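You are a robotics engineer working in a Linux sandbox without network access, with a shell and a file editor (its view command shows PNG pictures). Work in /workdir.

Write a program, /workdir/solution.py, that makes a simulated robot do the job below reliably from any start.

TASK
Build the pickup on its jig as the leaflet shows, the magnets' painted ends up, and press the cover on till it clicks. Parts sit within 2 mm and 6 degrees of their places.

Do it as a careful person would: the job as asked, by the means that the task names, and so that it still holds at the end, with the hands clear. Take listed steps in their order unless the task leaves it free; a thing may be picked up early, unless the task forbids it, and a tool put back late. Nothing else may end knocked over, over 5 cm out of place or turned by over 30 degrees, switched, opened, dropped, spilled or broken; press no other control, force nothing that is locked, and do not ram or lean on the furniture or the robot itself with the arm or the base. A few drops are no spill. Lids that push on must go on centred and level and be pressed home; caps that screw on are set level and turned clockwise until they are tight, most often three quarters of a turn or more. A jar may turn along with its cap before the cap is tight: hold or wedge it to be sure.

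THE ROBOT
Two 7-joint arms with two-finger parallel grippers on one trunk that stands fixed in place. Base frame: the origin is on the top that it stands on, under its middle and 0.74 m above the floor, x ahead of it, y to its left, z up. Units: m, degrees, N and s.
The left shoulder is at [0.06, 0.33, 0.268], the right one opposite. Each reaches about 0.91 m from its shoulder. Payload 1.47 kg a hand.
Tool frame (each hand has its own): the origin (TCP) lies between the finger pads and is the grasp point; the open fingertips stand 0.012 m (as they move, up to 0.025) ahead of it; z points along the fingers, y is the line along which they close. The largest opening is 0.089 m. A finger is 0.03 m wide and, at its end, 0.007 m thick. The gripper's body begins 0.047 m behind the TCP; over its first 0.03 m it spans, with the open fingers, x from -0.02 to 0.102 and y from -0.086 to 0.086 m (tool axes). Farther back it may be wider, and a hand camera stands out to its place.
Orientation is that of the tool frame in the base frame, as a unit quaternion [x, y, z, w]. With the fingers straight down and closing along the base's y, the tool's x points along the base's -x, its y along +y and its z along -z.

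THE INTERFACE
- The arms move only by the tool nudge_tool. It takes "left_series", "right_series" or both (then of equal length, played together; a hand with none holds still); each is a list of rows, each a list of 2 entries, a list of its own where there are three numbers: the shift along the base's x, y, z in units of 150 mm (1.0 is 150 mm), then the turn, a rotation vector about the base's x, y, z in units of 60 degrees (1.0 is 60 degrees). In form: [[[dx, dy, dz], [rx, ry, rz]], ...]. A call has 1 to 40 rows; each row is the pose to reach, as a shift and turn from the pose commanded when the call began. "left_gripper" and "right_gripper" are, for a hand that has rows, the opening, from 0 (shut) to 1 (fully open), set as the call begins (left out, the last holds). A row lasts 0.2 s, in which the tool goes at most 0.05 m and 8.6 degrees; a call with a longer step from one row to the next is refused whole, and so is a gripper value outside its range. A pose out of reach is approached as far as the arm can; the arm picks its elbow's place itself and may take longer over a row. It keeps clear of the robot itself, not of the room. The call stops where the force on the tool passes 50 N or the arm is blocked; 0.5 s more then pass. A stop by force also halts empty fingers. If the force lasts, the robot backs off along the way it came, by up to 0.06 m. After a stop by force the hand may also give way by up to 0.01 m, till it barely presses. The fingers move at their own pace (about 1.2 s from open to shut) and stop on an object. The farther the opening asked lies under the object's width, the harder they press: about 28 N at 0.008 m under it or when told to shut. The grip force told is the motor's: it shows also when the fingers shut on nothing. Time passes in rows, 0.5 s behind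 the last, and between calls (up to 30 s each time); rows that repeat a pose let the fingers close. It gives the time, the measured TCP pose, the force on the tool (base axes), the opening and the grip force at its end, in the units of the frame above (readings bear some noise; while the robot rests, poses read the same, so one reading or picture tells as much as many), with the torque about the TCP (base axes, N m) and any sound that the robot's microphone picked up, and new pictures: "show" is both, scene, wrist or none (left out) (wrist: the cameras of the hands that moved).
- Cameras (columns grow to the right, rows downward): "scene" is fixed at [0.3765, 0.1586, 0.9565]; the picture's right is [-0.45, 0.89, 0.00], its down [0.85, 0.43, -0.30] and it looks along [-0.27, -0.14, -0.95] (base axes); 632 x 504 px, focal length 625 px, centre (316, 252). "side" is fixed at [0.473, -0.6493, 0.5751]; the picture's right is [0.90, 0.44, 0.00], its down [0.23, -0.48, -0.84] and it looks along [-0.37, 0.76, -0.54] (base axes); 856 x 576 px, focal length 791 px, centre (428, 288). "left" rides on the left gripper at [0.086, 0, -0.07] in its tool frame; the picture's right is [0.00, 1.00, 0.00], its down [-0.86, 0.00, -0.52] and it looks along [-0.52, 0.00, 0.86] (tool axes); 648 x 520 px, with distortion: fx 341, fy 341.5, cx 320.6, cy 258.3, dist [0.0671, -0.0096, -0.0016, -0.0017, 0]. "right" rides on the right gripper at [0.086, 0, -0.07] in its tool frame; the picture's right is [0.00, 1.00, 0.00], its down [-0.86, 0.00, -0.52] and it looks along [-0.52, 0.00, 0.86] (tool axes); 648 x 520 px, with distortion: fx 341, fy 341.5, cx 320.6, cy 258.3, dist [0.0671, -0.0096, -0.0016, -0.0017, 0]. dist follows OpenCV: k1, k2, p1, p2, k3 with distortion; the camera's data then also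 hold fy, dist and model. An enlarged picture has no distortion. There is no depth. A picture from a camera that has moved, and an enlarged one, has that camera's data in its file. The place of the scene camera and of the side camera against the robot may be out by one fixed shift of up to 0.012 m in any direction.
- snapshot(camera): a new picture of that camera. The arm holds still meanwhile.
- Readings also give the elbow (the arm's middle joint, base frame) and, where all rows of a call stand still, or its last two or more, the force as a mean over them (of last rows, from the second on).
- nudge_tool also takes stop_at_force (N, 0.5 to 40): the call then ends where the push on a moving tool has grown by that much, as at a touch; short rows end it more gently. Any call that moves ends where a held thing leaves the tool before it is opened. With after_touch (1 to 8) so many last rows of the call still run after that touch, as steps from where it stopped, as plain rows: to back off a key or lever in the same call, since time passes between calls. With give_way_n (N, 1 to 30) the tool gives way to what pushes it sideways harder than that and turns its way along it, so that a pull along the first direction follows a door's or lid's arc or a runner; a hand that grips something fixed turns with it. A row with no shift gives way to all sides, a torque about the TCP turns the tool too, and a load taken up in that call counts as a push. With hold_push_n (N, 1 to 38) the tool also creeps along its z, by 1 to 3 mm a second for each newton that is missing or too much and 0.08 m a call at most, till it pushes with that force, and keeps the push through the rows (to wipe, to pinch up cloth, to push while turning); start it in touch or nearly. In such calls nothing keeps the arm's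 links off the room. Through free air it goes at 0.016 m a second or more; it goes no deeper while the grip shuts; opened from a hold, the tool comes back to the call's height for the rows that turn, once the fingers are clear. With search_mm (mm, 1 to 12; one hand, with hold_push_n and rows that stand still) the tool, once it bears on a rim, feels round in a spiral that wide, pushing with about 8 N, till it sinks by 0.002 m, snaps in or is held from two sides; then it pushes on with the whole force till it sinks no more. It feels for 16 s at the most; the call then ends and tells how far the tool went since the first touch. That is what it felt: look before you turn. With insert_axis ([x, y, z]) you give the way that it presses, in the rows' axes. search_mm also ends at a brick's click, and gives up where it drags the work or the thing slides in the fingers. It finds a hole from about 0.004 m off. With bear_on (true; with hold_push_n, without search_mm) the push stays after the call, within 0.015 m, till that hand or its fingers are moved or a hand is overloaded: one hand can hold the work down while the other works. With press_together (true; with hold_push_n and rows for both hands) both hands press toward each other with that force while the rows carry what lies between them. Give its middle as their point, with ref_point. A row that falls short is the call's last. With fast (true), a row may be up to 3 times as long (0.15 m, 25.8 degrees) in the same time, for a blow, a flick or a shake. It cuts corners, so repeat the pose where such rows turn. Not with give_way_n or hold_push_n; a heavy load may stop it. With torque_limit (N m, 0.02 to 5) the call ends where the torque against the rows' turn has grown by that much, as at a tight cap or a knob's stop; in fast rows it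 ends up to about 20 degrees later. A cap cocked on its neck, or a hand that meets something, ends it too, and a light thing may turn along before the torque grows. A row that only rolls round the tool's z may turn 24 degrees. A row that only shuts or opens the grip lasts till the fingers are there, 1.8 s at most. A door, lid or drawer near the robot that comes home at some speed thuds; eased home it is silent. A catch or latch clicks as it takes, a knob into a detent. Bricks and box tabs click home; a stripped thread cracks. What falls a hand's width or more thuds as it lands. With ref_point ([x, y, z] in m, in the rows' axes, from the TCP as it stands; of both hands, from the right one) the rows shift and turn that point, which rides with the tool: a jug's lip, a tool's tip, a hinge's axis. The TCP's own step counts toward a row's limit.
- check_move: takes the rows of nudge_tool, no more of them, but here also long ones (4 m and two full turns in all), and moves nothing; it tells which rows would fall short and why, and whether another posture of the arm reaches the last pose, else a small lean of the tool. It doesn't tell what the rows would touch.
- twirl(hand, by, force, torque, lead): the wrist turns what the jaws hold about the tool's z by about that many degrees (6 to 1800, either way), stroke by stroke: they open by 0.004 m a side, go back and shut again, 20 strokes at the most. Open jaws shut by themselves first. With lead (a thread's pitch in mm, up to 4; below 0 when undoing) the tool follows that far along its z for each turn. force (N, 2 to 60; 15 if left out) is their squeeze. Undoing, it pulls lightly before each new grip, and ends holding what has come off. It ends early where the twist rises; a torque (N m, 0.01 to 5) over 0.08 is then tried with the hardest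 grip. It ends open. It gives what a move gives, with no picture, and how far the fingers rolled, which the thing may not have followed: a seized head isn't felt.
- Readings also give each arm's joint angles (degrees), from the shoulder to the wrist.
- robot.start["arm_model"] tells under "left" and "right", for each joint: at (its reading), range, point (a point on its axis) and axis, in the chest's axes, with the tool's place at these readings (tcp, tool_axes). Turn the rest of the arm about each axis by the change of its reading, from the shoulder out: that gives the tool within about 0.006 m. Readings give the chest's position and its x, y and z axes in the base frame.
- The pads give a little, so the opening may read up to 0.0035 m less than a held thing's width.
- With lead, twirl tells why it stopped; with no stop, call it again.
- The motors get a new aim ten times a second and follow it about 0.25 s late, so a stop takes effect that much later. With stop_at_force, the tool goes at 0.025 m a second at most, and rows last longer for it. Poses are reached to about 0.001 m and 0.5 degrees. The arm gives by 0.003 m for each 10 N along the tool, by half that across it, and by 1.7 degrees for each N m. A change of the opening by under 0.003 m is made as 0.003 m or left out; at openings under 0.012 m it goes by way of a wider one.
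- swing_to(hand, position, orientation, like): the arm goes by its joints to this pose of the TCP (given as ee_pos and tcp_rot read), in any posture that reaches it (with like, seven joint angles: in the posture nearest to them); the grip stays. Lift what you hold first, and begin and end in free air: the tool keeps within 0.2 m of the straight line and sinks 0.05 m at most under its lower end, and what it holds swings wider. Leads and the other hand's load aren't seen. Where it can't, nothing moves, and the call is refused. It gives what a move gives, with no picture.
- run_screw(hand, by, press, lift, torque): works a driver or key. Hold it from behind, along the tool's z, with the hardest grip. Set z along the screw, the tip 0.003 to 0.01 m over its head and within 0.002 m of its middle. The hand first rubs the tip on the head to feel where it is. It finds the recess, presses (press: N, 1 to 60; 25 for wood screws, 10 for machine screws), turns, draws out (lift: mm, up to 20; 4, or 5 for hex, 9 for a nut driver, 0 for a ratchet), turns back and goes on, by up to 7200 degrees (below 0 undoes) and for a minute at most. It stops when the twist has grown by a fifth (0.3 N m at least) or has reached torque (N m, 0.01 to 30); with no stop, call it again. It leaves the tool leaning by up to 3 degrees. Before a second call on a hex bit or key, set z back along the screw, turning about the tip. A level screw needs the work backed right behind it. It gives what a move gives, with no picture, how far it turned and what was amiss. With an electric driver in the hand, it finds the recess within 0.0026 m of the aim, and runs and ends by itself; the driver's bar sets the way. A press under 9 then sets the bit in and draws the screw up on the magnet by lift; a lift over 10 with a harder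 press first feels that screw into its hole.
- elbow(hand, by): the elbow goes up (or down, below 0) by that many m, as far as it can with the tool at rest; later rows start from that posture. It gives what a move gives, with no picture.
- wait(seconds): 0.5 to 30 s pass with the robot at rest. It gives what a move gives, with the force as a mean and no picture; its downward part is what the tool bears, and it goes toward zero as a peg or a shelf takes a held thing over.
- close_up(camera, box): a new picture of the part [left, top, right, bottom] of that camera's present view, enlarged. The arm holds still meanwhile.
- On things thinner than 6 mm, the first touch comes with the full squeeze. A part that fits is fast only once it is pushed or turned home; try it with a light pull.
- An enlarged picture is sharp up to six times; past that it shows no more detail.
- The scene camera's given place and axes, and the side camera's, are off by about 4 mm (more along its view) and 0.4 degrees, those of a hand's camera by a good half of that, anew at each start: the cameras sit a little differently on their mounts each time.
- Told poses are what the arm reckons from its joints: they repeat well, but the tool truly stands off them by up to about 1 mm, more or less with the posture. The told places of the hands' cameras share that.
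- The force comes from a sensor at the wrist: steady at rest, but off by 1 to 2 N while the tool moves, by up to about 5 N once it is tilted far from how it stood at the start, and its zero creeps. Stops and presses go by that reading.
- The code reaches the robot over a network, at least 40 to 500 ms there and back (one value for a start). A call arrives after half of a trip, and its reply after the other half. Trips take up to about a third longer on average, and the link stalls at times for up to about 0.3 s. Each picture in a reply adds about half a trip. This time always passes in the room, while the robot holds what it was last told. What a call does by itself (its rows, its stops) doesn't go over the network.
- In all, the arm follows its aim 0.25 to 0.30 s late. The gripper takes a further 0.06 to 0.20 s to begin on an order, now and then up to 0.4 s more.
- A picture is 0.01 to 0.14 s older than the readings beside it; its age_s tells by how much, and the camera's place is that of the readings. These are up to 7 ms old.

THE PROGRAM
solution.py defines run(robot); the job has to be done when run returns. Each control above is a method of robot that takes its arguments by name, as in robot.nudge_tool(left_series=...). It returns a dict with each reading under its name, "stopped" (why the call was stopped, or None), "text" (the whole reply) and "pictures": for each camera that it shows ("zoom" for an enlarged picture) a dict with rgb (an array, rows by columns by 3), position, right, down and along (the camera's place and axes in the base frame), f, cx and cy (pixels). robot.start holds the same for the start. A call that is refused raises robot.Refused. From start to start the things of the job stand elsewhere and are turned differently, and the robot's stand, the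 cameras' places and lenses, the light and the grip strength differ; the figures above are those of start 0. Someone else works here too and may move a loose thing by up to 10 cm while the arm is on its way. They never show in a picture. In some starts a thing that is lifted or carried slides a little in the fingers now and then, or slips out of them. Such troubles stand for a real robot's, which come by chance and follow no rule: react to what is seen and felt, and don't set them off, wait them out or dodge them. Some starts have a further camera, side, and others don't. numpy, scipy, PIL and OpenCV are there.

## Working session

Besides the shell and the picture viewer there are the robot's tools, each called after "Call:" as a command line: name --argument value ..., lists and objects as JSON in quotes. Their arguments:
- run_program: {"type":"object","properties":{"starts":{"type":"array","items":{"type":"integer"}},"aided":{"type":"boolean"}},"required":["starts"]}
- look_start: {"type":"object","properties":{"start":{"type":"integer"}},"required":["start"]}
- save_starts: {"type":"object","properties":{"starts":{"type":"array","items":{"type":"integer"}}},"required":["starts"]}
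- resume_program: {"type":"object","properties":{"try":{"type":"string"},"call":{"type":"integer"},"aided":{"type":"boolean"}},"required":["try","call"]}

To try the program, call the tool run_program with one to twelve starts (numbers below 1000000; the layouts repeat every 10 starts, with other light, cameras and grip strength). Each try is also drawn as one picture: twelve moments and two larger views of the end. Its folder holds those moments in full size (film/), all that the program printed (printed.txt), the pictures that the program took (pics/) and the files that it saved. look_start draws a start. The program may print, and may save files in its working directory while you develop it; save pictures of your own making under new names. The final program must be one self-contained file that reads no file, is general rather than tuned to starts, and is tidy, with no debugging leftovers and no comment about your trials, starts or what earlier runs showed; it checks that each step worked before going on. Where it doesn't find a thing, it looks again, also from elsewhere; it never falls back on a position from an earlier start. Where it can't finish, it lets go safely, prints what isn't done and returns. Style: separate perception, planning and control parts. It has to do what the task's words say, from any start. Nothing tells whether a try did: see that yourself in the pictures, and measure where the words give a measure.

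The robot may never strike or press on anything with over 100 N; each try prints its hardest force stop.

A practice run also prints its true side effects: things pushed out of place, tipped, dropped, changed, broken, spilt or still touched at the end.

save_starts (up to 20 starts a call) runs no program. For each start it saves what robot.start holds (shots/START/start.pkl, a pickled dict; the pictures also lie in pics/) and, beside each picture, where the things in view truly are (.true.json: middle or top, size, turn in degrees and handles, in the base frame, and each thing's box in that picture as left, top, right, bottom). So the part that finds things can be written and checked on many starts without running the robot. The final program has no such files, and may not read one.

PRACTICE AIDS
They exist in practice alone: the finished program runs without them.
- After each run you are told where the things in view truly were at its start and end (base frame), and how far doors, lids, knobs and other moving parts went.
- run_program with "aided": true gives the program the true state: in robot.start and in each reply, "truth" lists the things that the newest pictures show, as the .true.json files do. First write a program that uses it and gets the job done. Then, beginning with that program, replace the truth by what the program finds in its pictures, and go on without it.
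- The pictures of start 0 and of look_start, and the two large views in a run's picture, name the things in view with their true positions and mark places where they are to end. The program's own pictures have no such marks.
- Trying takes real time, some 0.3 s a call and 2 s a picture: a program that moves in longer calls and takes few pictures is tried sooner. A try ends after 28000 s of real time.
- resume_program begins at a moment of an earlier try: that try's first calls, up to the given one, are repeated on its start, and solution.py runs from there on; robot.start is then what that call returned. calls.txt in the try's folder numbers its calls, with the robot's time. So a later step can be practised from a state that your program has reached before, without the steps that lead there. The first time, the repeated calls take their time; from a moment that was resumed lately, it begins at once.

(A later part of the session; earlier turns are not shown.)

```bash
cd /workdir; cat src/a_geometry.py src/b_models.py
```

```text
"""Builds a single-coil pickup on its jig: base plate, bobbin, six pole magnets, cover.

Lengths are in millimetres and angles in degrees; poses are 4 x 4 matrices in the base frame.
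The parts of this file: geometry, models of the things, perception, planning, control, the job.
"""
import contextlib
import heapq
import itertools
from dataclasses import dataclass, field, replace
from functools import cache

import cv2
import numpy as np
from scipy.spatial.transform import Rotation

HANDS = ("left", "right")
UP = np.array([0.0, 0.0, 1.0])


class Trouble(Exception):
    """A step did not work out; the job may look again and try once more."""


class Impasse(Exception):
    """The job cannot go on."""


class Refusal(Trouble):
    """The robot would not make a move, or no way was found for it."""


# ======================================================================================
# Geometry
# ======================================================================================

def unit(v):
    v = np.asarray(v, float)
    return v / np.maximum(np.linalg.norm(v, axis=-1, keepdims=True), 1e-12)


def spin(axis, degrees):
    """Rotation matrices about the x, y or z axis, for one angle or an array of them."""
    a = np.radians(degrees)
    k = "xyz".index(axis)
    i, j = (k + 1) % 3, (k + 2) % 3
    R = np.zeros(np.shape(a) + (3, 3))
    R[..., k, k] = 1.0
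    R[..., i, i] = R[..., j, j] = np.cos(a)
    R[..., j, i] = np.sin(a)
    R[..., i, j] = -np.sin(a)
    return R


def rigid(position=(0, 0, 0), R=None):
    T = np.eye(4)
    T[:3, 3] = position
    if R is not None:
        T[:3, :3] = R
    return T


def flat(x, y, z, yaw):
    return rigid((x, y, z), spin("z", yaw))


def inverse(T):
    return rigid(-T[:3, :3].T @ T[:3, 3], T[:3, :3].T)


def carried(T, points):
    return np.asarray(points, float) @ T[:3, :3].T + T[:3, 3]


def shifted(T, shift):
    return rigid(T[:3, 3] + shift, T[:3, :3])


def raised(T, height):
    return shifted(T, UP * height)


def twist(v):
    """The pose for six numbers: a shift and a rotation vector."""
    return rigid(v[:3], Rotation.from_rotvec(v[3:], degrees=True).as_matrix())


def untwist(T):
    return np.r_[T[:3, 3], Rotation.from_matrix(T[:3, :3]).as_rotvec(degrees=True)]


def gap(A, B):
    """Shift and rotation vector, in base axes, that take pose A to pose B."""
    return np.r_[B[:3, 3] - A[:3, 3], untwist(rigid(R=B[:3, :3] @ A[:3, :3].T))[3:]]


def angle_between(a, b):
    return float(np.degrees(np.arccos(np.clip(unit(a) @ unit(b), -1, 1))))


def heading(v):
    return float(np.degrees(np.arctan2(v[1], v[0])))


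def level_direction(degrees):
    return spin("z", degrees)[:, 0]


def wrapped(degrees):
    return (degrees + 180.0) % 360.0 - 180.0


def axes_from(z, x_hint):
    """Rotation with that z axis and its x axis as near to the hint as can be."""
    z = unit(z)
    y = unit(np.cross(z, x_hint))
    return np.column_stack([np.cross(y, z), y, z])


def fingers_down(yaw, lean=0.0):
    """Tool rotation with the camera towards yaw; a positive lean takes the wrist that way too."""
    return axes_from(-UP, level_direction(yaw)) @ spin("y", -lean)


def rectangle(length, width, x=0.0, y=0.0):
    return np.array([[-1, -1], [1, -1], [1, 1], [-1, 1]]) * [length / 2, width / 2] + [x, y]


def circle(radius, x=0.0, y=0.0, corners=16):
    return radius * spin("z", np.arange(corners) * 360 / corners)[:, :2, 0] + [x, y]


def rounded(length, width, radius):
    """Outline of a rectangle with round corners."""
    arcs = [centre + radius * spin("z", start + np.linspace(4, 86, 5))[:, :2, 0]
            for centre, start in zip(rectangle(length - 2 * radius, width - 2 * radius), (180, 270, 0, 90))]
    return np.vstack(arcs)


def wall_normals(outline):
    sides = np.roll(outline, -1, 0) - outline
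    return unit(sides[:, ::-1] * [1, -1])


class Solid:
    """A convex prism: an anticlockwise outline, from one height to another in a frame of its own."""

    def __init__(self, outline, low, high, pose=np.eye(4)):
        self.outline, self.low, self.high, self.pose = outline, low, high, pose
        self.normals = wall_normals(outline)
        self.offsets = (self.normals * outline).sum(1)

    @property
    def top(self):
        return self.pose[2, 3] + self.high

    @property
    def corners(self):
        return carried(self.pose, [(x, y, z) for x, y in self.outline for z in (self.low, self.high)])

    def placed(self, T):
        return Solid(self.outline, self.low, self.high, T @ self.pose)

    def distance(self, points):
        p = carried(inverse(self.pose), points)
        aside = (p[..., :2] @ self.normals.T - self.offsets).max(-1)
        above = np.maximum(p[..., 2] - self.high, self.low - p[..., 2])
        return np.hypot(np.maximum(aside, 0), np.maximum(above, 0)) + np.minimum(np.maximum(aside, above), 0)

    def hides(self, points, eye, grown=-0.3):
        """Which points have this solid between themselves and the eye."""
        planes = np.vstack([np.c_[self.normals, np.zeros(len(self.normals))], UP, -UP]) @ self.pose[:3, :3].T
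        room = np.r_[self.offsets, self.high, -self.low] + grown - (points - self.pose[:3, 3]) @ planes.T
        rate = (eye - points) @ planes.T
        crossing = room / np.where(np.abs(rate) < 1e-9, 1e-9, rate)
        return np.where(rate < 0, crossing, 0).max(-1) < np.where(rate >= 0, crossing, 1).min(-1)


# ======================================================================================
# Models: what the things look like and how they can be held
# ======================================================================================

# Directions in log-colour space in which a thing differs from what lies round it.
ANY, BRIGHT, DARK = np.zeros(3), unit([1, 1, 1]), unit([-1, -1, -1])
BLUE, RED, WOOD = unit([-1, 0, 1]), unit([1, -1, 0]), unit([1, 0, -1])
COPPER = np.array([RED, BRIGHT])  # either, as it may catch the light


def edge_samples(points, tangents, left_faces, right_faces, tone):
    """Rows of (point, tangent, normals of the two faces that meet there, tone, other tone).

    A sample shows where just one of its faces looks at the camera.
    """
    return np.stack(np.broadcast_arrays(points, tangents, left_faces, right_faces, *np.broadcast_to(tone, (2, 3))), 1)


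def rim(outline, z, tone, spacing, kind="top"):
    """Samples round an outline: the skyline of a 'top', the near side of a 'foot', or 'all' of it.

    'head' and 'heel' are the upper and the lower border of a band on a wall.
    """
    sides = np.roll(outline, -1, 0) - outline
    lengths = np.linalg.norm(sides, axis=1)
    ends, count = np.cumsum(lengths), int(lengths.sum() / spacing)
    way = (np.arange(count) + 0.5) * ends[-1] / count
    i = np.searchsorted(ends, way)
    points = outline[i] + sides[i] * (1 - (ends[i] - way) / lengths[i])[:, None]
    tangents = np.c_[unit(sides[i]), np.zeros(count)]
    wall = np.cross(tangents, UP)
    faces = {"top": (UP, wall), "foot": (wall, -UP), "all": (UP, -UP), "head": (0 * wall, wall), "heel": (wall, 0 * wall)}[kind]
    return edge_samples(np.c_[points, np.full(count, z)], tangents, *faces, tone)


def flanks(outline, heights, tone):
    """Samples on the upright edges of a prism."""
    walls = np.c_[wall_normals(outline), np.zeros(len(outline))]
    return np.vstack([edge_samples(np.c_[outline, np.full(len(outline), z)], UP, np.roll(walls, 1, 0), walls, tone)
                      for z in heights])


def hole(radius, x, z, tone, spacing=1.2, kind="top"):
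    return rim(circle(radius, x, corners=32)[::-1], z, tone, spacing, kind)


def moved_edges(edges, T):
    moved = edges.copy()
    moved[:, :4] = edges[:, :4] @ T[:3, :3].T
    moved[:, 0] += T[:3, 3]
    return moved


def tip_reach(opening):
    """How far the fingertips stand ahead of the TCP."""
    return np.sqrt(55.0 ** 2 - (opening / 2 - 9) ** 2) - 30


@dataclass(eq=False)
class Grasp:
    tool: np.ndarray  # the tool's pose in the thing's frame
    width: float  # between the fingers
    cost: float
    sink: float = 0.0  # how much deeper the fingertips may go, to touch what the thing lies on

    @property
    def jaws(self):
        """The openings of the fingers while they hold the thing and while they go round it."""
        return self.width, self.width + (7 if self.width < 10 else 10)


def grasp(point, width, R, offset=0.0, inset=0.0, cost=0.0, sink=0.0):
    """The grasp that brings a point of the thing to a spot of the pads, offset from their middle, inset from their end."""
    return Grasp(rigid(point - R @ [offset, 0, tip_reach(width) - inset], R), width, cost, sink)


def leaning_cost(lean):
    return (0.8 if lean > 0 else 0.4) * abs(lean) + 0.08 * max(abs(lean) - 30, 0) ** 2


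def bar_grasps(width, y, levels, aside, sink=0.0):
    """Grasps across a long part, at its middle or some way aside, with the fingertips at one of the levels."""
    return [grasp(np.array([x, y, level]), width, fingers_down(facing, lean), 9 * np.sign(lean),
                  cost=8 * rank + 1.5 * leaning_cost(lean) + 16 * (x != 0), sink=sink)
            for rank, level in enumerate(levels) for x in (0, -aside, aside)
            for facing in (0, 180) for lean in (0, -12, 12, -24, 24, -36, -45)]


def end_grasps(length, level):
    """Grasps on a long part from end to end."""
    return [grasp(UP * level, length, fingers_down(facing, lean), 9 * np.sign(lean), cost=60 + 1.5 * leaning_cost(lean))
            for facing in (90, -90) for lean in (0, -12, 12, -24, 24, -36)]


def righting_grasps(length, sides, width, y, spots):
    """Grasps for turning a long part upright: end to end if a side is down, across near an end if its top is.

    spots: where the pads' rear corners may go for the latter, as (x, z, lean).
    """
    ends = [grasp(np.array([0, side * depth, 4.2]), length, axes_from((0, side, 0), UP), -15, cost=20 - 4 * depth)
            for side in sides for depth in (5, 3)]
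    return ends + [grasp(np.array([end * x, y, z]), width, axes_from(UP, (end, 0, 0)) @ spin("y", -lean), -15, cost=24 - lean)
                   for end in (1, -1) for x, z, lean in spots]


def pin_grasps(width, top):
    """Grasps on the top of a standing pin."""
    upright = [(7, 0, offset, cost) for offset, cost in ((0, 0), (-8, 5), (8, 5), (-12, 14), (12, 14))]
    leaning = [(depth, lean, offset * np.sign(lean), cost + leaning_cost(lean)) for lean in (-15, 15, -27, 27, -40, -50)
               for depth, offset, cost in ((7, 11, 5), (7, 14, 22), (6, 3, 18), (4, 12, 45), (6, -5, 28), (5.5, -11, 40))]
    return [grasp(UP * (top - depth), width, fingers_down(0, lean), offset, cost=cost)
            for depth, lean, offset, cost in upright + leaning]


def lying_grasps(width, top):
    """Grasps on a pin that lies with its x axis down: across its top end, or in ways that only serve to move it."""
    down = fingers_down(0, -90)
    across = [grasp(UP * top / 2, width, down @ spin("z", turn), offset, 2.6, 30 + abs(offset), 5)
              for turn in (0, 180) for offset in (0, -8, 8, -15, 15)]
    endwise = [grasp(UP * top / 2, top, down @ spin("z", turn + skew), offset, 2.6, 40 + abs(skew) + abs(offset), 5)
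               for turn in (90, -90) for skew in (0, -10, 10, -20, 20) for offset in (0, -8, 8, -12, 12)]
    return [grasp(UP * (top - 3.5), width, down, -11.5, 2.6, sink=5)] + across + endwise


@dataclass(eq=False)
class Shape:
    """A kind of thing. Its frame has x along its length, z up and its origin in its foot."""
    name: str
    tone: np.ndarray
    level: float  # the height of its plainest edges
    solids: list
    edges: np.ndarray
    turns: tuple = (0,)  # turns about z that leave it looking the same
    grasps: list = field(default_factory=list)
    lying_grasps: list = field(default_factory=list)
    proof: float = 0.55  # the support that tells it from look-alikes
    toppled: tuple = ()  # turns about x in which it lies on its side or on its top
    lying_edges: tuple = ()  # further edges that show when it lies

    @property
    def height(self):
        return max(solid.high for solid in self.solids)


@dataclass(eq=False)
class Thing:
    shape: Shape
    pose: np.ndarray
    support: float = 1.0  # the share of its edges in sight that the pictures bore out
    sight: float = 1.0  # the share of its edges that were in sight

    @property
    def merit(self):
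        return self.support * np.sqrt(self.sight)

    @property
    def solids(self):
        return [solid.placed(self.pose) for solid in self.shape.solids]

    @property
    def edges(self):
        return moved_edges(np.vstack([self.shape.edges, *(self.shape.lying_edges if self.lies else ())]), self.pose)

    @property
    def middle(self):
        return carried(self.pose, UP * self.shape.height / 2)

    @property
    def cap(self):
        return carried(self.pose, UP * self.shape.level)

    @property
    def tilt(self):
        return angle_between(self.pose[:3, 2], UP)

    @property
    def lies(self):
        return self.tilt > 45

    @property
    def corners(self):
        return np.vstack([solid.corners for solid in self.solids])

    @property
    def way_out(self):
        """The shift that takes fingers that are round it clear of it."""
        return 34 * UP if self.lies else 22 * self.pose[:3, 2]

    def grasps(self):
        """Yields (tool pose, grasp) for all ways of taking it."""
        if self.lies:
            yield from ((self.pose @ g.tool, g) for g in self.shape.lying_grasps)
        else:
            yield from ((self.pose @ flat(0, 0, 0, turn) @ g.tool, g) for g in self.shape.grasps for turn in self.shape.turns)


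PIN_X, PIN_TOP, POLE_X, POLE_RADIUS = 39.0, 38.0, (np.arange(6) - 2.5) * 10.45, 3.1
PEDESTAL_TOP, PLATE_THICKNESS, BOBBIN_HEIGHT, COVER_SEAT = 27.4, 1.6, 15.0, 31.3
FLANGE = np.array([[20, -19], [44, -5], [44, 5], [36, 11], [-36, 11], [-44, 5], [-44, -5], [-20, -19]], float)


def jig_shape():
    base, pedestal = rectangle(130, 80), rectangle(87.6, 16.5, y=-1.5)
    solids = [Solid(base, 0, 17.8), Solid(pedestal, 17.8, PEDESTAL_TOP)]
    edges = [rim(base, 17.6, BLUE, 4), rim(base, 0, BLUE, 4, "foot"), rim(rectangle(128.4, 79.6), 17.6, BRIGHT, 4, "foot"),
             rim(pedestal, PEDESTAL_TOP, ANY, 3), rim(pedestal, PEDESTAL_TOP - 0.2, BRIGHT, 3, "foot")]
    for s in (-1, 1):
        post, pin = circle(2, 17 * s, 14.6), circle(1.5, PIN_X * s)
        solids += [Solid(post, 17.8, 30.8), Solid(pin, PEDESTAL_TOP, PIN_TOP - 2)]
        edges += [rim(circle(1.55, 17 * s, 14.6), 30.6, WOOD, 0.6), flanks(post, np.linspace(21, 30, 8), WOOD),
                  flanks(pin, np.linspace(31, 35, 4), ANY)]
    return Shape("jig", BLUE, 17.6, solids, np.vstack(edges))


def plate_shape():
    top = PLATE_THICKNESS
    edges = [rim(FLANGE, top, COPPER, 1.5), rim(FLANGE, 0, COPPER, 1.5, "foot")]
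    edges += [hole(1.9, PIN_X * s, top, COPPER, 0.8) for s in (-1, 1)]
    # Where it lies flat on something, only the corners of leaning fingers get hold of its edges.
    flush = [grasp(np.array([x, -4, 1.2]), 30.0, fingers_down(facing, lean), 15 * np.sign(lean), cost=50 + abs(x) + leaning_cost(lean), sink=5)
             for x in (0, -13, 13) for facing in (0, 180) for lean in (-18, 18, -32)]
    return Shape("base plate", COPPER, top, [Solid(FLANGE, 0, top)], np.vstack(edges),
                 grasps=bar_grasps(30.0, -4, [-1.5], 7, sink=0.6) + flush, proof=0.8)


def bobbin_shape():
    top = rounded(67, 16, 7.99)
    edges = [rim(FLANGE, 2, DARK, 1.5), rim(FLANGE, 0, DARK, 1.5, "foot"), rim(top, BOBBIN_HEIGHT, DARK, 2.5)]
    edges += [hole(3.3, x, BOBBIN_HEIGHT, BRIGHT, kind="all") for x in POLE_X]
    edges += [hole(1.9, PIN_X * s, 2, ANY, 0.8) for s in (-1, 1)]
    coil = [rim(top, 13, RED, 1.5, "head"), rim(top, 2.2, RED, 1.5, "heel"), flanks(top, np.arange(3.5, 12), ANY),
            flanks(FLANGE, (0.5, 1, 1.5), DARK)]
    return Shape("bobbin", DARK, 2.0, [Solid(FLANGE, 0, 2), Solid(top, 2, BOBBIN_HEIGHT)], np.vstack(edges),
                 grasps=bar_grasps(16.0, 0, [7, 10], 14) + end_grasps(67.0, 10.5),
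                 lying_grasps=righting_grasps(67.0, [1], 30.0, -4, [(9, 3.5, 20), (9, 4, 14)]),
                 toppled=(-103, 130, 180), lying_edges=coil)


def cover_shape():
    body = rounded(71.5, 20, 8)
    ears = np.array([[42.5, -4], [44, -2.5], [44, 2.5], [42.5, 4], [35, 5], [-35, 5], [-42.5, 4], [-44, 2.5],
                     [-44, -2.5], [-42.5, -4], [-35, -5], [35, -5]], float)
    edges = [rim(body, 13.3, BRIGHT, 2), rim(body, 0, BRIGHT, 2.5, "foot"), rim(ears, 1.5, BRIGHT, 1.2)]
    edges += [hole(3.45, x, 14, BRIGHT, 0.8) for x in POLE_X] + [hole(1.9, PIN_X * s, 1.5, BRIGHT, 0.8) for s in (-1, 1)]
    underside = [rim(rounded(68.7, 17.2, 6.6)[::-1], 0, BRIGHT, 1.2, "all"), rim(ears, 0, BRIGHT, 1.2, "foot"),
                 flanks(body, np.arange(3, 13), BRIGHT)]
    return Shape("cover", BRIGHT, 14.0, [Solid(body, 0, 14), Solid(ears, 0, 1.5)], np.vstack(edges), (0, 180),
                 bar_grasps(19.7, 0, [6, 9.7], 14) + end_grasps(71.3, 8.5),
                 righting_grasps(71.3, [1, -1], 19.7, 0, [(12, 0.5, 24), (14, 3.5, 17)]), 0.75, (-90, 90, 180), underside)


def magnet_shape(name, tone, length):
    body, cap = circle(POLE_RADIUS, corners=32), circle(POLE_RADIUS + 0.05, corners=32)
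    edges = [rim(body, length - 0.45, tone, 0.6), rim(cap, length - 3.25, tone, 0.6, "foot"),
             flanks(cap, np.linspace(length - 3.0, length - 0.8, 5), tone),
             flanks(body, np.arange(1, length - 4, 1.0), ANY), rim(body, 0.2, ANY, 0.9, "foot")]
    return Shape(name, tone, length - 1.4, [Solid(circle(POLE_RADIUS, corners=12), 0, length)], np.vstack(edges),
                 tuple(range(0, 360, 15)), pin_grasps(6.3, length), lying_grasps(6.3, length))


def slab_shape(name, length, width, height, holes=(), grasps=()):
    outline = rounded(length, width, 4)
    edges = [rim(outline, height - 0.5, WOOD, 3), rim(outline, 0, WOOD, 3, "foot")]
    edges += [hole(3.6, x, height, BRIGHT, 2) for x in holes]
    return Shape(name, WOOD, height, [Solid(outline, 0, height)], np.vstack(edges), (0, 180), list(grasps))


JIG, PLATE, BOBBIN, COVER = jig_shape(), plate_shape(), bobbin_shape(), cover_shape()
RED_MAGNET, BLUE_MAGNET = magnet_shape("red magnet", RED, 22.0), magnet_shape("blue magnet", BLUE, 19.0)
MAGNETS = (RED_MAGNET, BLUE_MAGNET)
RACK_HOLES, RACK_FLOOR = (np.arange(6) - 2.5) * 24, 10.0
RACK = slab_shape("rack", 160, 50, 17, RACK_HOLES, bar_grasps(50.0, 0, [7], 60))
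BOARD = slab_shape("board", 120, 190, 9)


def touches(shape):
    """Ways of pressing on the middle of a part with the fingertips; on the cover they straddle the magnets."""
    opening = 10.0 if shape is COVER else 0.0
    turns, sides = (shape.turns, (0, -4, 4)) if shape in MAGNETS else ((0, 180), (0,))
    return [grasp(UP * shape.height + side * level_direction(turn + 90), opening, fingers_down(turn, lean), 15 * np.sign(lean),
                  cost=abs(side) + 30 * (lean != 0) + leaning_cost(lean))
            for turn in turns for side in sides for lean in (0, -12, 12, -24, 24, -36)]


def leaflet_shape():
    """The leaflet leans back, towards +y, from its foot line."""
    back = rigid(R=spin("x", 54))
    face = rectangle(420, 328, y=164)
    stand = Solid(np.array([[0, 0], [200, 0], [193, 265]], float), -212, 212, rigid(R=spin("z", 90) @ spin("x", 90)))
    edges = moved_edges(rim(face, 0, BRIGHT, 5, "all"), back)
    return Shape("leaflet", BRIGHT, 2.0, [stand], edges[edges[:, 0, 2] < 120])


LEAFLET = leaflet_shape()


def finger_shape(opening):
    """The two fingers in the tool frame, with the lines that bound them as the hand's camera sees them."""
    w, tip = opening / 2, tip_reach(opening)
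    lines = [((16, 7, -14), (16, 7, -4)), ((14.8, 6.4, -1.2), (14.8, 2.7, -1.2)), ((11, 0, -2.3), (-11, 0, -2.3)),
             ((-13.8, 0, -6), (-13.8, 0, -30)), ((8.5, 13.8, -28), (8.5, 13.8, -13)), ((7, 13.1, -10.8), (7, 9.5, -10.8))]
    solids, edges = [], []
    for s in (-1, 1):
        solids += [Solid(rectangle(31, 7, y=s * (w + 3.5)), tip - 46, tip),
                   Solid(rectangle(17, 7, y=s * (w + 10.5)), tip - 46, tip - 9),
                   Solid(rectangle(40, 40, y=s * (w + 24)), tip - 90, tip - 36)]
        for line in lines:
            start, end = ((np.array(line) + [0, w, tip]) * [1, s, 1])[::-s]
            edges.append(edge_samples(np.linspace(start, end, 12), unit(end - start), UP, -UP, DARK))
    return Shape("fingers", DARK, tip, solids, np.vstack(edges))


@dataclass(eq=False)
class Step:
    """A part and its seat in the jig's frame. Lifts are heights of the part above its seat."""
    name: str
    shape: Shape
    seat: np.ndarray
    mouth: float  # the lift at which it meets what it goes on or into
    caught: float  # under this lift it is surely on or in
    aim: float  # the lift down to which the hand takes it


BOBBIN_SEAT = PEDESTAL_TOP + PLATE_THICKNESS
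POLES = [(2, RED_MAGNET), (3, RED_MAGNET), (1, BLUE_MAGNET), (4, BLUE_MAGNET), (0, BLUE_MAGNET), (5, BLUE_MAGNET)]
STEPS = [Step("base plate", PLATE, flat(0, 0, PEDESTAL_TOP, 0), PIN_TOP - PEDESTAL_TOP, 7.0, -0.5),
         Step("bobbin", BOBBIN, flat(0, 0, BOBBIN_SEAT, 0), PIN_TOP - BOBBIN_SEAT, 4.0, -0.5),
         *[Step(f"{shape.name} in hole {i + 1}", shape, flat(POLE_X[i], 0, BOBBIN_SEAT, 0), BOBBIN_HEIGHT, 10.5, 7.0)
           for i, shape in POLES],
         Step("cover", COVER, flat(0, 0, COVER_SEAT, 0), BOBBIN_SEAT + RED_MAGNET.height - COVER_SEAT, 4.0, 0.0)]


@cache
def assembly_shape(count, unproven):
    """The jig with the parts of the first so many steps on it; so many more may be there and hide them."""
    solids = JIG.solids + [solid.placed(step.seat) for step in STEPS[:count + unproven] for solid in step.shape.solids]
    edges = [JIG.edges] + [moved_edges(step.shape.edges, step.seat) for step in STEPS[:count]]
    return replace(JIG, solids=solids, edges=np.vstack(edges))
```

```bash
cd /workdir; cat src/c_see.py src/c_see2.py
```

```text
# ======================================================================================
# Perception: pictures, and finding a shape in them
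# ======================================================================================

def camera_pose(picture):
    axes = np.column_stack([picture["right"], picture["down"], picture["along"]])
    return rigid(1000 * np.array(picture["position"]), Rotation.from_matrix(axes).as_matrix())


class View:
    """An undistorted picture, the pose of its camera and the solids that block its sight."""

    def __init__(self, picture, pose, blinds=()):
        self.pose, self.eye, self.blinds = pose, pose[:3, 3], list(blinds)
        self.focal, self.centre = picture["f"], np.array([picture["cx"], picture["cy"]]) - 0.5
        self.image = cv2.GaussianBlur(np.log(picture["rgb"].astype(np.float32) + 12), (0, 0), 0.8)
        self.size = np.array(self.image.shape[1::-1])

    def project(self, points):
        p = (points - self.eye) @ self.pose[:3, :3]
        return self.centre + self.focal * p[..., :2] / np.maximum(p[..., 2:], 1.0)

    def scale(self, point):
        """Pixels to a millimetre at a point."""
        return self.focal / max((point - self.eye) @ self.pose[:3, 2], 1.0)

    def at_height(self, points, z):
        """Where the lines of sight through the points reach a height."""
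        rays = points - self.eye
        return self.eye + rays * (z - self.eye[2]) / rays[..., 2:]

    def footprint(self, z):
        """Where the picture's corners fall on a level plane, or a far point for those that don't."""
        rays = unit(np.c_[rectangle(*self.size, *(self.size / 2 - self.centre)), np.full(4, self.focal)]) @ self.pose[:3, :3].T
        return self.eye + rays * (z - self.eye[2]) / np.minimum(rays[:, 2:], -0.2)

    def aim(self, z):
        return self.at_height(carried(self.pose, np.r_[self.size / 2 - self.centre, self.focal]), z)

    def colours(self, pixels, blur=0.0):
        image = cv2.GaussianBlur(self.image, (0, 0), blur) if blur > 0.5 else self.image
        return cv2.remap(image, pixels.astype(np.float32), None, cv2.INTER_LINEAR, borderMode=cv2.BORDER_REPLICATE)

    def frames(self, points):
        pixels = self.project(points)
        return np.all((pixels > 3) & (pixels < self.size - 4), -1)

    def shows(self, points, solids=()):
        seen = self.frames(points)
        for solid in self.blinds:
            seen &= ~solid.hides(points, self.eye, 0.2)
        for solid in solids:
            seen &= ~solid.hides(points, self.eye)
        return seen


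def facing_edges(edges, eye, solids=()):
    """The edge samples that show from a point, with tangents that have the thing on their left."""
    left, right = ((edges[:, k] * (eye - edges[:, 0])).sum(1) > 0 for k in (2, 3))
    edges = edges.copy()
    edges[right, 1] *= -1
    edges = edges[left != right]
    for solid in solids:
        edges = edges[~solid.hides(edges[:, 0], eye)]
    return edges


def find_edges(view, edges, reach):
    """Looks across each edge sample, so many pixels either way, for the likeliest step in colour.

    Gives the pixels found, the directions searched, how far each step can be trusted, and whether its tone is right.
    """
    pixels = view.project(edges[:, 0])
    along = unit(view.project(edges[:, 0] + 0.1 * edges[:, 1]) - pixels)
    inward = along[:, ::-1] * [1, -1]
    steps = np.arange(-np.ceil(reach) - 2, np.ceil(reach) + 2.5)
    lines = pixels[:, None] + steps[:, None] * inward[:, None]
    profile = np.mean([view.colours(lines + k * along[:, None]) for k in (-1.5, 0, 1.5)], 0)
    change = profile[:, 2:] - profile[:, :-2]
    plain, toned = np.linalg.norm(change, axis=2), np.einsum("nsc,ntc->nst", change, edges[:, 4:]).max(2)
    toned = np.where(edges[:, 4].any(1)[:, None], toned, 0.7 * plain)
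    strength = np.maximum(toned, 0) + 0.3 * plain
    before, peak, after = strength[:, :-2], strength[:, 1:-1], strength[:, 2:]
    merit = np.sqrt(peak) * ((peak >= before) & (peak >= after)) * np.exp(-0.7 * (steps[2:-2] / reach) ** 2)
    best = np.arange(len(edges)), merit.argmax(1)
    fraction = 0.5 * (before - after)[best] / np.minimum((before - 2 * peak + after)[best], -1e-6)
    offsets = steps[2:-2][best[1]] + np.clip(fraction, -0.5, 0.5)
    trust = np.clip(peak[best] / 0.04 - 0.5, 0, 1) * (merit[best] > 0)
    return pixels + offsets[:, None] * inward, inward, trust, toned[:, 1:-1][best] > 0


class Match:
    """A thing's edges paired with the steps in colour that the views show within some millimetres of them."""

    def __init__(self, thing, views, reach, others=()):
        edges, self.pairs, trust, in_tone, facing = thing.edges, [], [[]], [[]], 0
        for view in views:
            shown = facing_edges(edges, view.eye, thing.solids)
            facing += len(shown)
            shown = shown[view.shows(shown[:, 0], others)]
            if len(shown):
                scale = view.scale(thing.middle)
                pixels, inward, trusted, toned = find_edges(view, shown, max(2.0, reach * scale))
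                self.pairs.append((view, carried(inverse(thing.pose), shown[:, 0]), pixels, inward / (1 + scale / 4)))
                trust.append(trusted)
                in_tone.append(toned)
        self.trust, self.in_tone = np.concatenate(trust), np.concatenate(in_tone)
        self.sight = len(self.trust) / max(facing, 1)

    def misses(self, pose):
        """How far each edge is off at a pose, in units of a pixel and a quarter of a millimetre."""
        return np.concatenate([[]] + [((view.project(carried(pose, points)) - pixels) * inward).sum(1)
                                      for view, points, pixels, inward in self.pairs])

    def support(self, pose, tolerance=0.6):
        borne_out = self.trust * (0.4 + 0.6 * self.in_tone) * (np.abs(self.misses(pose)) < tolerance)
        return float(borne_out.sum() / max(len(borne_out), 1) * min(self.sight / 0.25, 1))


def fit(thing, views, spread, reach=2.0, others=(), pivot=0.0):
    """The thing, moved so that its edges lie on those in the views.

    spread: how far it may be from where it is believed to be, along and about its own axes, which meet at the height pivot.
    """
    def pose(change):
        return thing.pose @ rigid(UP * pivot) @ twist(change) @ rigid(-UP * pivot)

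    change, prior = np.zeros(6), np.diag(np.asarray(spread, float) ** -2.0)
    for stage in (reach, 0.6 * reach, 0.3 * reach + 0.2, 0.5, 0.4):
        match = Match(Thing(thing.shape, pose(change)), views, stage, others)
        for _ in range(3):
            miss = match.misses(pose(change))
            slopes = np.column_stack([match.misses(pose(change + 0.01 * e)) - miss for e in np.eye(6)]) / 0.01
            weights = match.trust / (1 + (miss / (0.8 * stage)) ** 2) * 80 / max(len(miss), 80) / 0.3 ** 2
            change -= np.linalg.solve(slopes.T * weights @ slopes + prior, slopes.T * weights @ miss + prior @ change)
    return Thing(thing.shape, pose(change), match.support(pose(change)), match.sight)


class Plan:
    """What a view shows of a level plane, as a picture in the base frame's x and y."""

    def __init__(self, view, z, cell, around=None, radius=400.0):
        around, corners = view.aim(z) if around is None else around, view.footprint(z)[:, :2]
        low = np.maximum(corners.min(0), around[:2] - radius)
        high = np.maximum(np.minimum(corners.max(0), around[:2] + radius), low + 8 * cell)
        x, y = np.meshgrid(*[np.arange(a, b, cell) for a, b in zip(low, high)])
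        self.cell, self.points = cell, np.dstack([x, y, np.full(x.shape, float(z))])
        self.image = view.colours(view.project(self.points), 0.35 * cell * view.scale(view.aim(z)))
        self.seen = view.frames(self.points).astype(np.uint8)

    def slopes(self, tone):
        """The directions in which a tone rises, each as long as the rise is plain, up to one."""
        level = self.image @ tone.astype(np.float32)
        rise = np.dstack([cv2.Sobel(level, -1, 1, 0), cv2.Sobel(level, -1, 0, 1)]) / 4
        rise *= cv2.erode(self.seen, np.ones((3, 3)))[..., None]
        return rise / np.sqrt((rise ** 2).sum(2, keepdims=True) + 0.08 ** 2)


def peaks(score, apart, count):
    """Indices of the highest values that lie some cells apart, best first."""
    tops = np.argwhere(score >= cv2.dilate(score, np.ones((2 * int(apart) + 1,) * 2)))
    return [tuple(top) for top in tops[np.argsort(-score[tuple(tops.T)])[:count]]]


def matches(outlines, tone, plan):
    """How well each of some outlines, given as rows of (point, tangent), fits the steps of a tone all over a plan view."""
    half = int(max(np.linalg.norm(outline[:, 0, :2], axis=1).max() for outline in outlines) / plan.cell) + 2
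    slopes = cv2.copyMakeBorder(plan.slopes(tone), half, half, half, half, cv2.BORDER_CONSTANT)
    slopes = cv2.GaussianBlur(slopes, (0, 0), 0.7)
    scores = []
    for outline in outlines:
        columns, rows = np.round(outline[:, 0, :2] / plan.cell).astype(int).T + half
        template = np.zeros((2 * half + 1, 2 * half + 1, 2), np.float32)
        np.add.at(template, (rows, columns), np.cross(UP, outline[:, 1])[:, :2] / len(outline))
        scores.append(cv2.matchTemplate(slopes, template, cv2.TM_CCORR))
    return np.array(scores)


def guesses(shape, tone, plan, yaws, count):
    """The level poses at which a shape's plainest edges best match the steps of a tone in a plan view."""
    edges = shape.edges[np.abs(shape.edges[:, 0, 2] - shape.level) < 2.5]
    scores = matches([moved_edges(edges, flat(0, 0, 0, yaw)) for yaw in yaws], tone, plan)
    return [flat(*(plan.points[top] - UP * shape.level), yaws[scores.argmax(0)[top]])
            for top in peaks(scores.max(0), 5 / plan.cell, count)]


def tumbled(thing, tone, view, rolls, count):
    """The poses near a level part's in which it best matches a view if it is propped up, and rolled by one of some angles."""
    shape, middle = thing.shape, thing.middle
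    plan, poses, outlines = Plan(view, middle[2], 1.2, middle, 62), [], []
    for roll, rise, end, yaw in itertools.product(rolls, (-18, -8, 0, 8, 18), (1, -1)[:3 - len(shape.turns)], (-4, 0, 4)):
        ends = middle + np.outer((-42, 42), end * level_direction(heading(thing.pose[:3, 0]) + yaw))
        along = unit(view.at_height(ends[1], middle[2] + rise) - view.at_height(ends[0], middle[2] - rise))
        R = axes_from(np.cross(along, np.cross(UP, along)), along) @ spin("x", roll)
        part = Thing(shape, rigid(middle - R @ UP * shape.height / 2, R))
        edges = facing_edges(part.edges, view.eye, part.solids)
        signs = np.trunc(1.01 * edges[:, 4:] @ tone).sum(1, keepdims=True)
        points, onward = (view.at_height(edges[:, 0] + way * signs * edges[:, 1], middle[2]) for way in (0, 0.1))
        poses.append(part.pose)
        outlines.append(np.stack([points - middle, unit(onward - points)], 1))
    scores = matches(outlines, tone, plan).reshape(len(poses), -1) * (np.linalg.norm(plan.points - middle, axis=2) < 16).ravel()
    return [shifted(poses[i], plan.points.reshape(-1, 3)[scores[i].argmax()] - middle) for i in np.argsort(-scores.max(1))[:count]]


# ======================================================================================
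# Perception: finding the things of the job
# ======================================================================================

FIXTURES, PARTS = (JIG, RACK, BOARD), (PLATE, BOBBIN, COVER)
LEVEL, LOOSE = (5, 5, 2, 0.15, 0.15, 3), (4, 4, 5, 10, 5, 4)
PROPPED = (-40, -20, 0, 20, 40)  # turns about its length in which a part may rest on an edge of something
STANDING, LEANING, LYING = (2, 2, 0.01, 0.01, 0.01, 0.01), (0.5, 0.5, 0.01, 4, 4, 0.01), (0.01, 2, 2, 1, 0.01, 0.01)
RARITY = {STANDING: 0.0, LEANING: 0.08, LYING: 0.14}
CAP_TONES = {RED_MAGNET: np.array([1, -1.5, 0.5]), BLUE_MAGNET: np.array([-1, 0, 1])}


def best_of(things):
    return max(things, key=lambda thing: thing.merit, default=None)


def solids_of(things):
    return [solid for thing in things for solid in thing.solids]


def true_mount(view, tool, opening):
    """The camera's pose on its hand, from how it sees the fingers; None if they are not plain to see."""
    shape = finger_shape(opening)
    fingers = best_of(fit(Thing(shape, tool @ rigid(shift)), [view], (3, 3, 4, 0.25, 0.25, 0.25), 2.5)
                      for shift in itertools.product((0, -3.5, 3.5), repeat=3))
    return inverse(fingers.pose) @ view.pose if fingers.support > 0.8 else None


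def find_fixture(shape, view, yaw=None):
    """A large thing that stands level on the table, turned anyhow or to about a yaw."""
    yaws = np.arange(0, 180, 3.0) if yaw is None else yaw + np.arange(-42, 43, 1.5)
    poses = guesses(shape, shape.tone, Plan(view, shape.level, 2.5), yaws, 3)
    poses += [pose @ flat(0, 0, 0, 180) for pose in poses if shape is JIG and yaw is None]
    return best_of(fit(Thing(shape, pose), [view], LEVEL, 4.0) for pose in poses)


def find_leaflet(view, jig_pose):
    """The leaflet, which stands behind the jig and faces about the same way."""
    yaws = heading(jig_pose[:3, 0]) + np.arange(-42, 43, 1.5)
    poses = guesses(LEAFLET, LEAFLET.tone, Plan(view, LEAFLET.level, 2.5), yaws, 60)
    behind = [pose for pose in poses if carried(inverse(jig_pose), pose[:3, 3])[1] > 120]
    return best_of(fit(Thing(LEAFLET, pose), [view], LEVEL, 4.0) for pose in behind[:6])


def find_part(shape, view, floor=10.0):
    """The plate, the bobbin or the cover, lying level, propped up or on its side."""
    plan, yaws = Plan(view, floor + shape.level, 1.6), np.arange(0, 360 / len(shape.turns), 5.0)
    poses = [pose for tone in np.atleast_2d(shape.tone) for pose in guesses(shape, tone, plan, yaws, 3)]
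    poses += [pose @ rigid((0, -8, 0), spin("z", 180)) for pose in poses if len(shape.turns) == 1]
    best = best_of(fit(Thing(shape, pose), [view], LOOSE, 3.0) for pose in poses)
    if best.support > 0.85:
        return best
    poses = [pose for tone in np.atleast_2d(shape.tone) if best.support > 0.3 for pose in tumbled(best, tone, view, PROPPED, 8)]
    if shape.toppled:
        side = replace(shape, edges=rim(rectangle(70, shape.height), shape.level, shape.tone, 2))
        poses += [pose for place in [best.pose] + guesses(side, shape.tone, plan, yaws[:36], 3)
                  for pose in tumbled(Thing(shape, place), shape.tone, view, shape.toppled, 3)]
    other = best_of([best] + [fit(Thing(shape, pose), [view], LOOSE, 2.0) for pose in poses])
    return best_of([other, fit(other, [view], LOOSE, 2.0)])


def refit(thing, view, others=(), height=None):
    """A thing that is known to within a few millimetres, as a new view shows it; level if its height is given."""
    pose, spread = thing.pose, LOOSE
    if height is not None:
        pose, spread = flat(*pose[:2, 3], height, heading(pose[:3, 0])), LEVEL
    best = fit(Thing(thing.shape, pose), [view], spread, 3.0, others)
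    for shifts in ([(x, y, 0) for x in (-4, 0, 4) for y in (-3.5, 3.5)], [(x, 0, 0) for x in (-7, -3.5, 3.5, 7)]):
        best = best_of([best] + [fit(Thing(thing.shape, pose @ rigid(shift)), [view], spread, 3.0, others) for shift in shifts])
        pose = pose @ rigid((0, carried(inverse(pose), best.pose[:3, 3])[1], 0))
    return best


def cap_spots(shape, view):
    """Points on the lines of sight along which a dot of a magnet's paint stands out from all round it."""
    plan = Plan(view, shape.level, 0.8)
    paint = cv2.GaussianBlur(plan.image @ CAP_TONES[shape].astype(np.float32), (0, 0), 1.0 / plan.cell)
    span = np.arange(-10, 11) * plan.cell
    ring = np.abs(np.hypot(span[:, None], span) - 6.3) < 0.6 * plan.cell
    contrast = (paint - cv2.dilate(paint, ring.astype(np.uint8))) * cv2.erode(plan.seen, np.ones((11, 11)))
    return [plan.points[(np.linalg.norm(plan.points - plan.points[top], axis=2) < 6) & (paint > paint[top] - contrast[top] / 2)].mean(0)
            for top in peaks(contrast, 6 / plan.cell, 12) if contrast[top] > 0.36]


def floor_under(point, ground):
    """The height at which a thing would rest there, on the table or on one of some level things."""
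    return max([solid.top for solid in solids_of(ground) if solid.distance((*point[:2], solid.top - 0.8)) < 0], default=0.0)


def slid(pose, point, eye, height):
    """A pose, moved along the line of sight till a point that rides with it is at a height.

    A picture tells a thing's direction much better than its distance.
    """
    return shifted(pose, (point - eye) * (height - point[2]) / (point - eye)[2])


def grounded(thing, view, ground):
    """A fixture set on the table, or a part lifted out of what it lies on."""
    floor = 0.0 if thing.shape in FIXTURES else min(floor_under(corner, ground) for corner in thing.corners)
    lift = floor - (thing.pose[2, 3] if thing.shape in FIXTURES else thing.corners[:, 2].min())
    if lift < 0 and thing.shape not in FIXTURES:
        return thing
    return replace(thing, pose=slid(thing.pose, thing.cap, view.eye, thing.cap[2] + lift))


def settled(part, views, ground):
    """A part that has fallen over, set to rest on what is under it, unless the views show it to be propped up."""
    shape, level = part.shape, flat(0, 0, 0, heading(part.pose[:3, 0]))
    rest = min((level @ rigid(R=spin("x", roll)) for roll in shape.toppled), key=lambda pose: np.linalg.norm(gap(pose, part.pose)[3:]))
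    upright, resting = np.abs(rest[2, :3]) > 0.6, part
    for reach in (2.5, 1.2):
        resting = Thing(shape, rigid(resting.middle - rest[:3, 2] * shape.height / 2, rest[:3, :3]))
        lift = floor_under(resting.middle, ground) - resting.corners[:, 2].min()
        resting.pose = slid(resting.pose, resting.middle, views[0].eye, resting.middle[2] + lift)
        resting = fit(resting, views, np.r_[np.where(upright, 0.01, 3), np.where(upright, 3, 0.01)], reach)
        rest = resting.pose
    return resting if resting.support > part.support - 0.08 else part


def gleam(magnet, view):
    """How plainly, from 0 to 1, a view shows the streak of light that runs along a magnet's bare steel."""
    points = carried(magnet.pose, np.outer(np.arange(1.5, magnet.shape.height - 5), UP))
    across = unit(np.cross(magnet.pose[:3, 2], view.eye - magnet.middle))
    profile = view.colours(view.project(points[:, None] + np.outer(np.linspace(-3.6, 3.6, 25), across))).mean(2)
    ridge = profile[:, 7:-7] - np.maximum(profile[:, :-14], profile[:, 14:])
    return float(np.tanh(ridge / 0.3).mean(0).max())


def sightings_of(point, rays):
    """How many of some lines of sight, each an eye and a spot, pass through a point."""
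    misses = [np.linalg.norm(np.cross(point - eye, unit(spot - eye))) / (1.5 + 0.004 * np.linalg.norm(spot - eye)) for eye, spot in rays]
    return np.exp(-np.square(misses)).sum()


def magnet_guesses(shape, view, spot, ground):
    """Yields (pose, spread) for the ways a magnet could stand, lie or lean in the rack with its cap on a line of sight."""
    nearest = min(ground, key=lambda thing: thing.solids[0].distance(spot), default=None)
    along = (1, 0, 0) if nearest is None else nearest.pose[:3, 0]
    holes = [carried(rack.pose, (x, 0, RACK_FLOOR)) for rack in ground if rack.shape is RACK for x in RACK_HOLES]
    for floor in {0.0} | {solid.top for solid in solids_of(ground) if solid.distance(view.at_height(spot, solid.top)) < 40}:
        foot = view.at_height(spot, floor + shape.level) - shape.level * UP
        if floor_under(foot, ground) == floor and all(np.linalg.norm(foot - bottom) > 10 for bottom in holes):
            yield rigid(foot, axes_from(UP, along)), STANDING
        cap = view.at_height(spot, floor + POLE_RADIUS)
        lying = max((Thing(shape, rigid(cap - shape.level * axis, axes_from(axis, -UP))) for axis in spin("z", range(0, 360, 2))[..., 0]),
                    key=lambda magnet: gleam(magnet, view))
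        if floor_under(lying.middle, ground) == floor:
            yield lying.pose, LYING
    for bottom in holes:
        cap, pivot = view.at_height(spot, RACK_FLOOR + shape.level), bottom + 4 * UP
        if np.linalg.norm((cap - bottom)[:2]) < 2:
            yield rigid(cap - shape.level * UP, axes_from(UP, along)), STANDING
        if angle_between(cap - pivot, UP) < 22:
            yield rigid(pivot - 4 * unit(cap - pivot), axes_from(cap - pivot, along)), LEANING


def find_magnet(shape, spot, views, ground, rays=()):
    """The magnet whose cap the first view shows at a spot; all views and earlier lines of sight tell how it stands."""
    others = [solid for solid in solids_of(ground) if solid.distance(spot) < 40]

    def promise(guess):
        match = Match(Thing(shape, guess[0]), views, 0.8, others)
        return (match.support(guess[0]) + match.support(guess[0], 1.3)) / 2

    def likelihood(guess):
        magnet = Thing(shape, guess[0])
        length = np.linalg.norm(np.cross(magnet.pose[:3, 2], unit(views[0].eye - magnet.middle)))
        streak = length * (gleam(magnet, views[0]) - 0.2)
        return promise(guess) - RARITY[guess[1]] + 0.5 * streak + 0.2 * sightings_of(magnet.cap, rays)

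    fitted = [(fit(Thing(shape, pose), views, spread, 1.3, others).pose, spread)
              for pose, spread in magnet_guesses(shape, views[0], spot, ground)
              if not any(solid.hides(Thing(shape, pose).cap[None], views[0].eye, -3.0)[0] for solid in others)]
    best = max(fitted, key=likelihood, default=None)
    return best and replace(fit(Thing(shape, best[0]), views[:1], best[1], 0.6, others), support=promise(best))


def find_held(shape, tool, grip, view):
    """A part between the fingers, which may have slid or turned in the plane of their pads."""
    spread, pivot = (3, 0.5, 2, 2, 3, 0.7), shape.height - 4
    slips = [(0, 0, 0), (0, -3, 0), (0, -6, 0), (0, 0, -10), (0, 0, 10), (3, 0, 0), (-3, 0, 0)]
    if shape in MAGNETS:
        # It is too small to show its distance or its tilt towards the camera, so it is taken to slide along its axis.
        grip = rigid(grip[:3, 3], axes_from(grip[:3, 2], np.cross((0, 1, 0), grip[:3, 2])))
        spread, slips = (0.01, 0.3, 3, 0.3, 0.5, 0.01), slips[:3]
    starts = [tool @ grip @ rigid((x, 0, z + pivot), spin("y", turn)) @ rigid(-UP * pivot) for x, z, turn in slips]
    found = [fit(Thing(shape, pose), [view], spread, 1.6, pivot=pivot) for pose in starts]
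    return max(found, key=lambda part: part.support + 0.1 * (part is found[0]))
```

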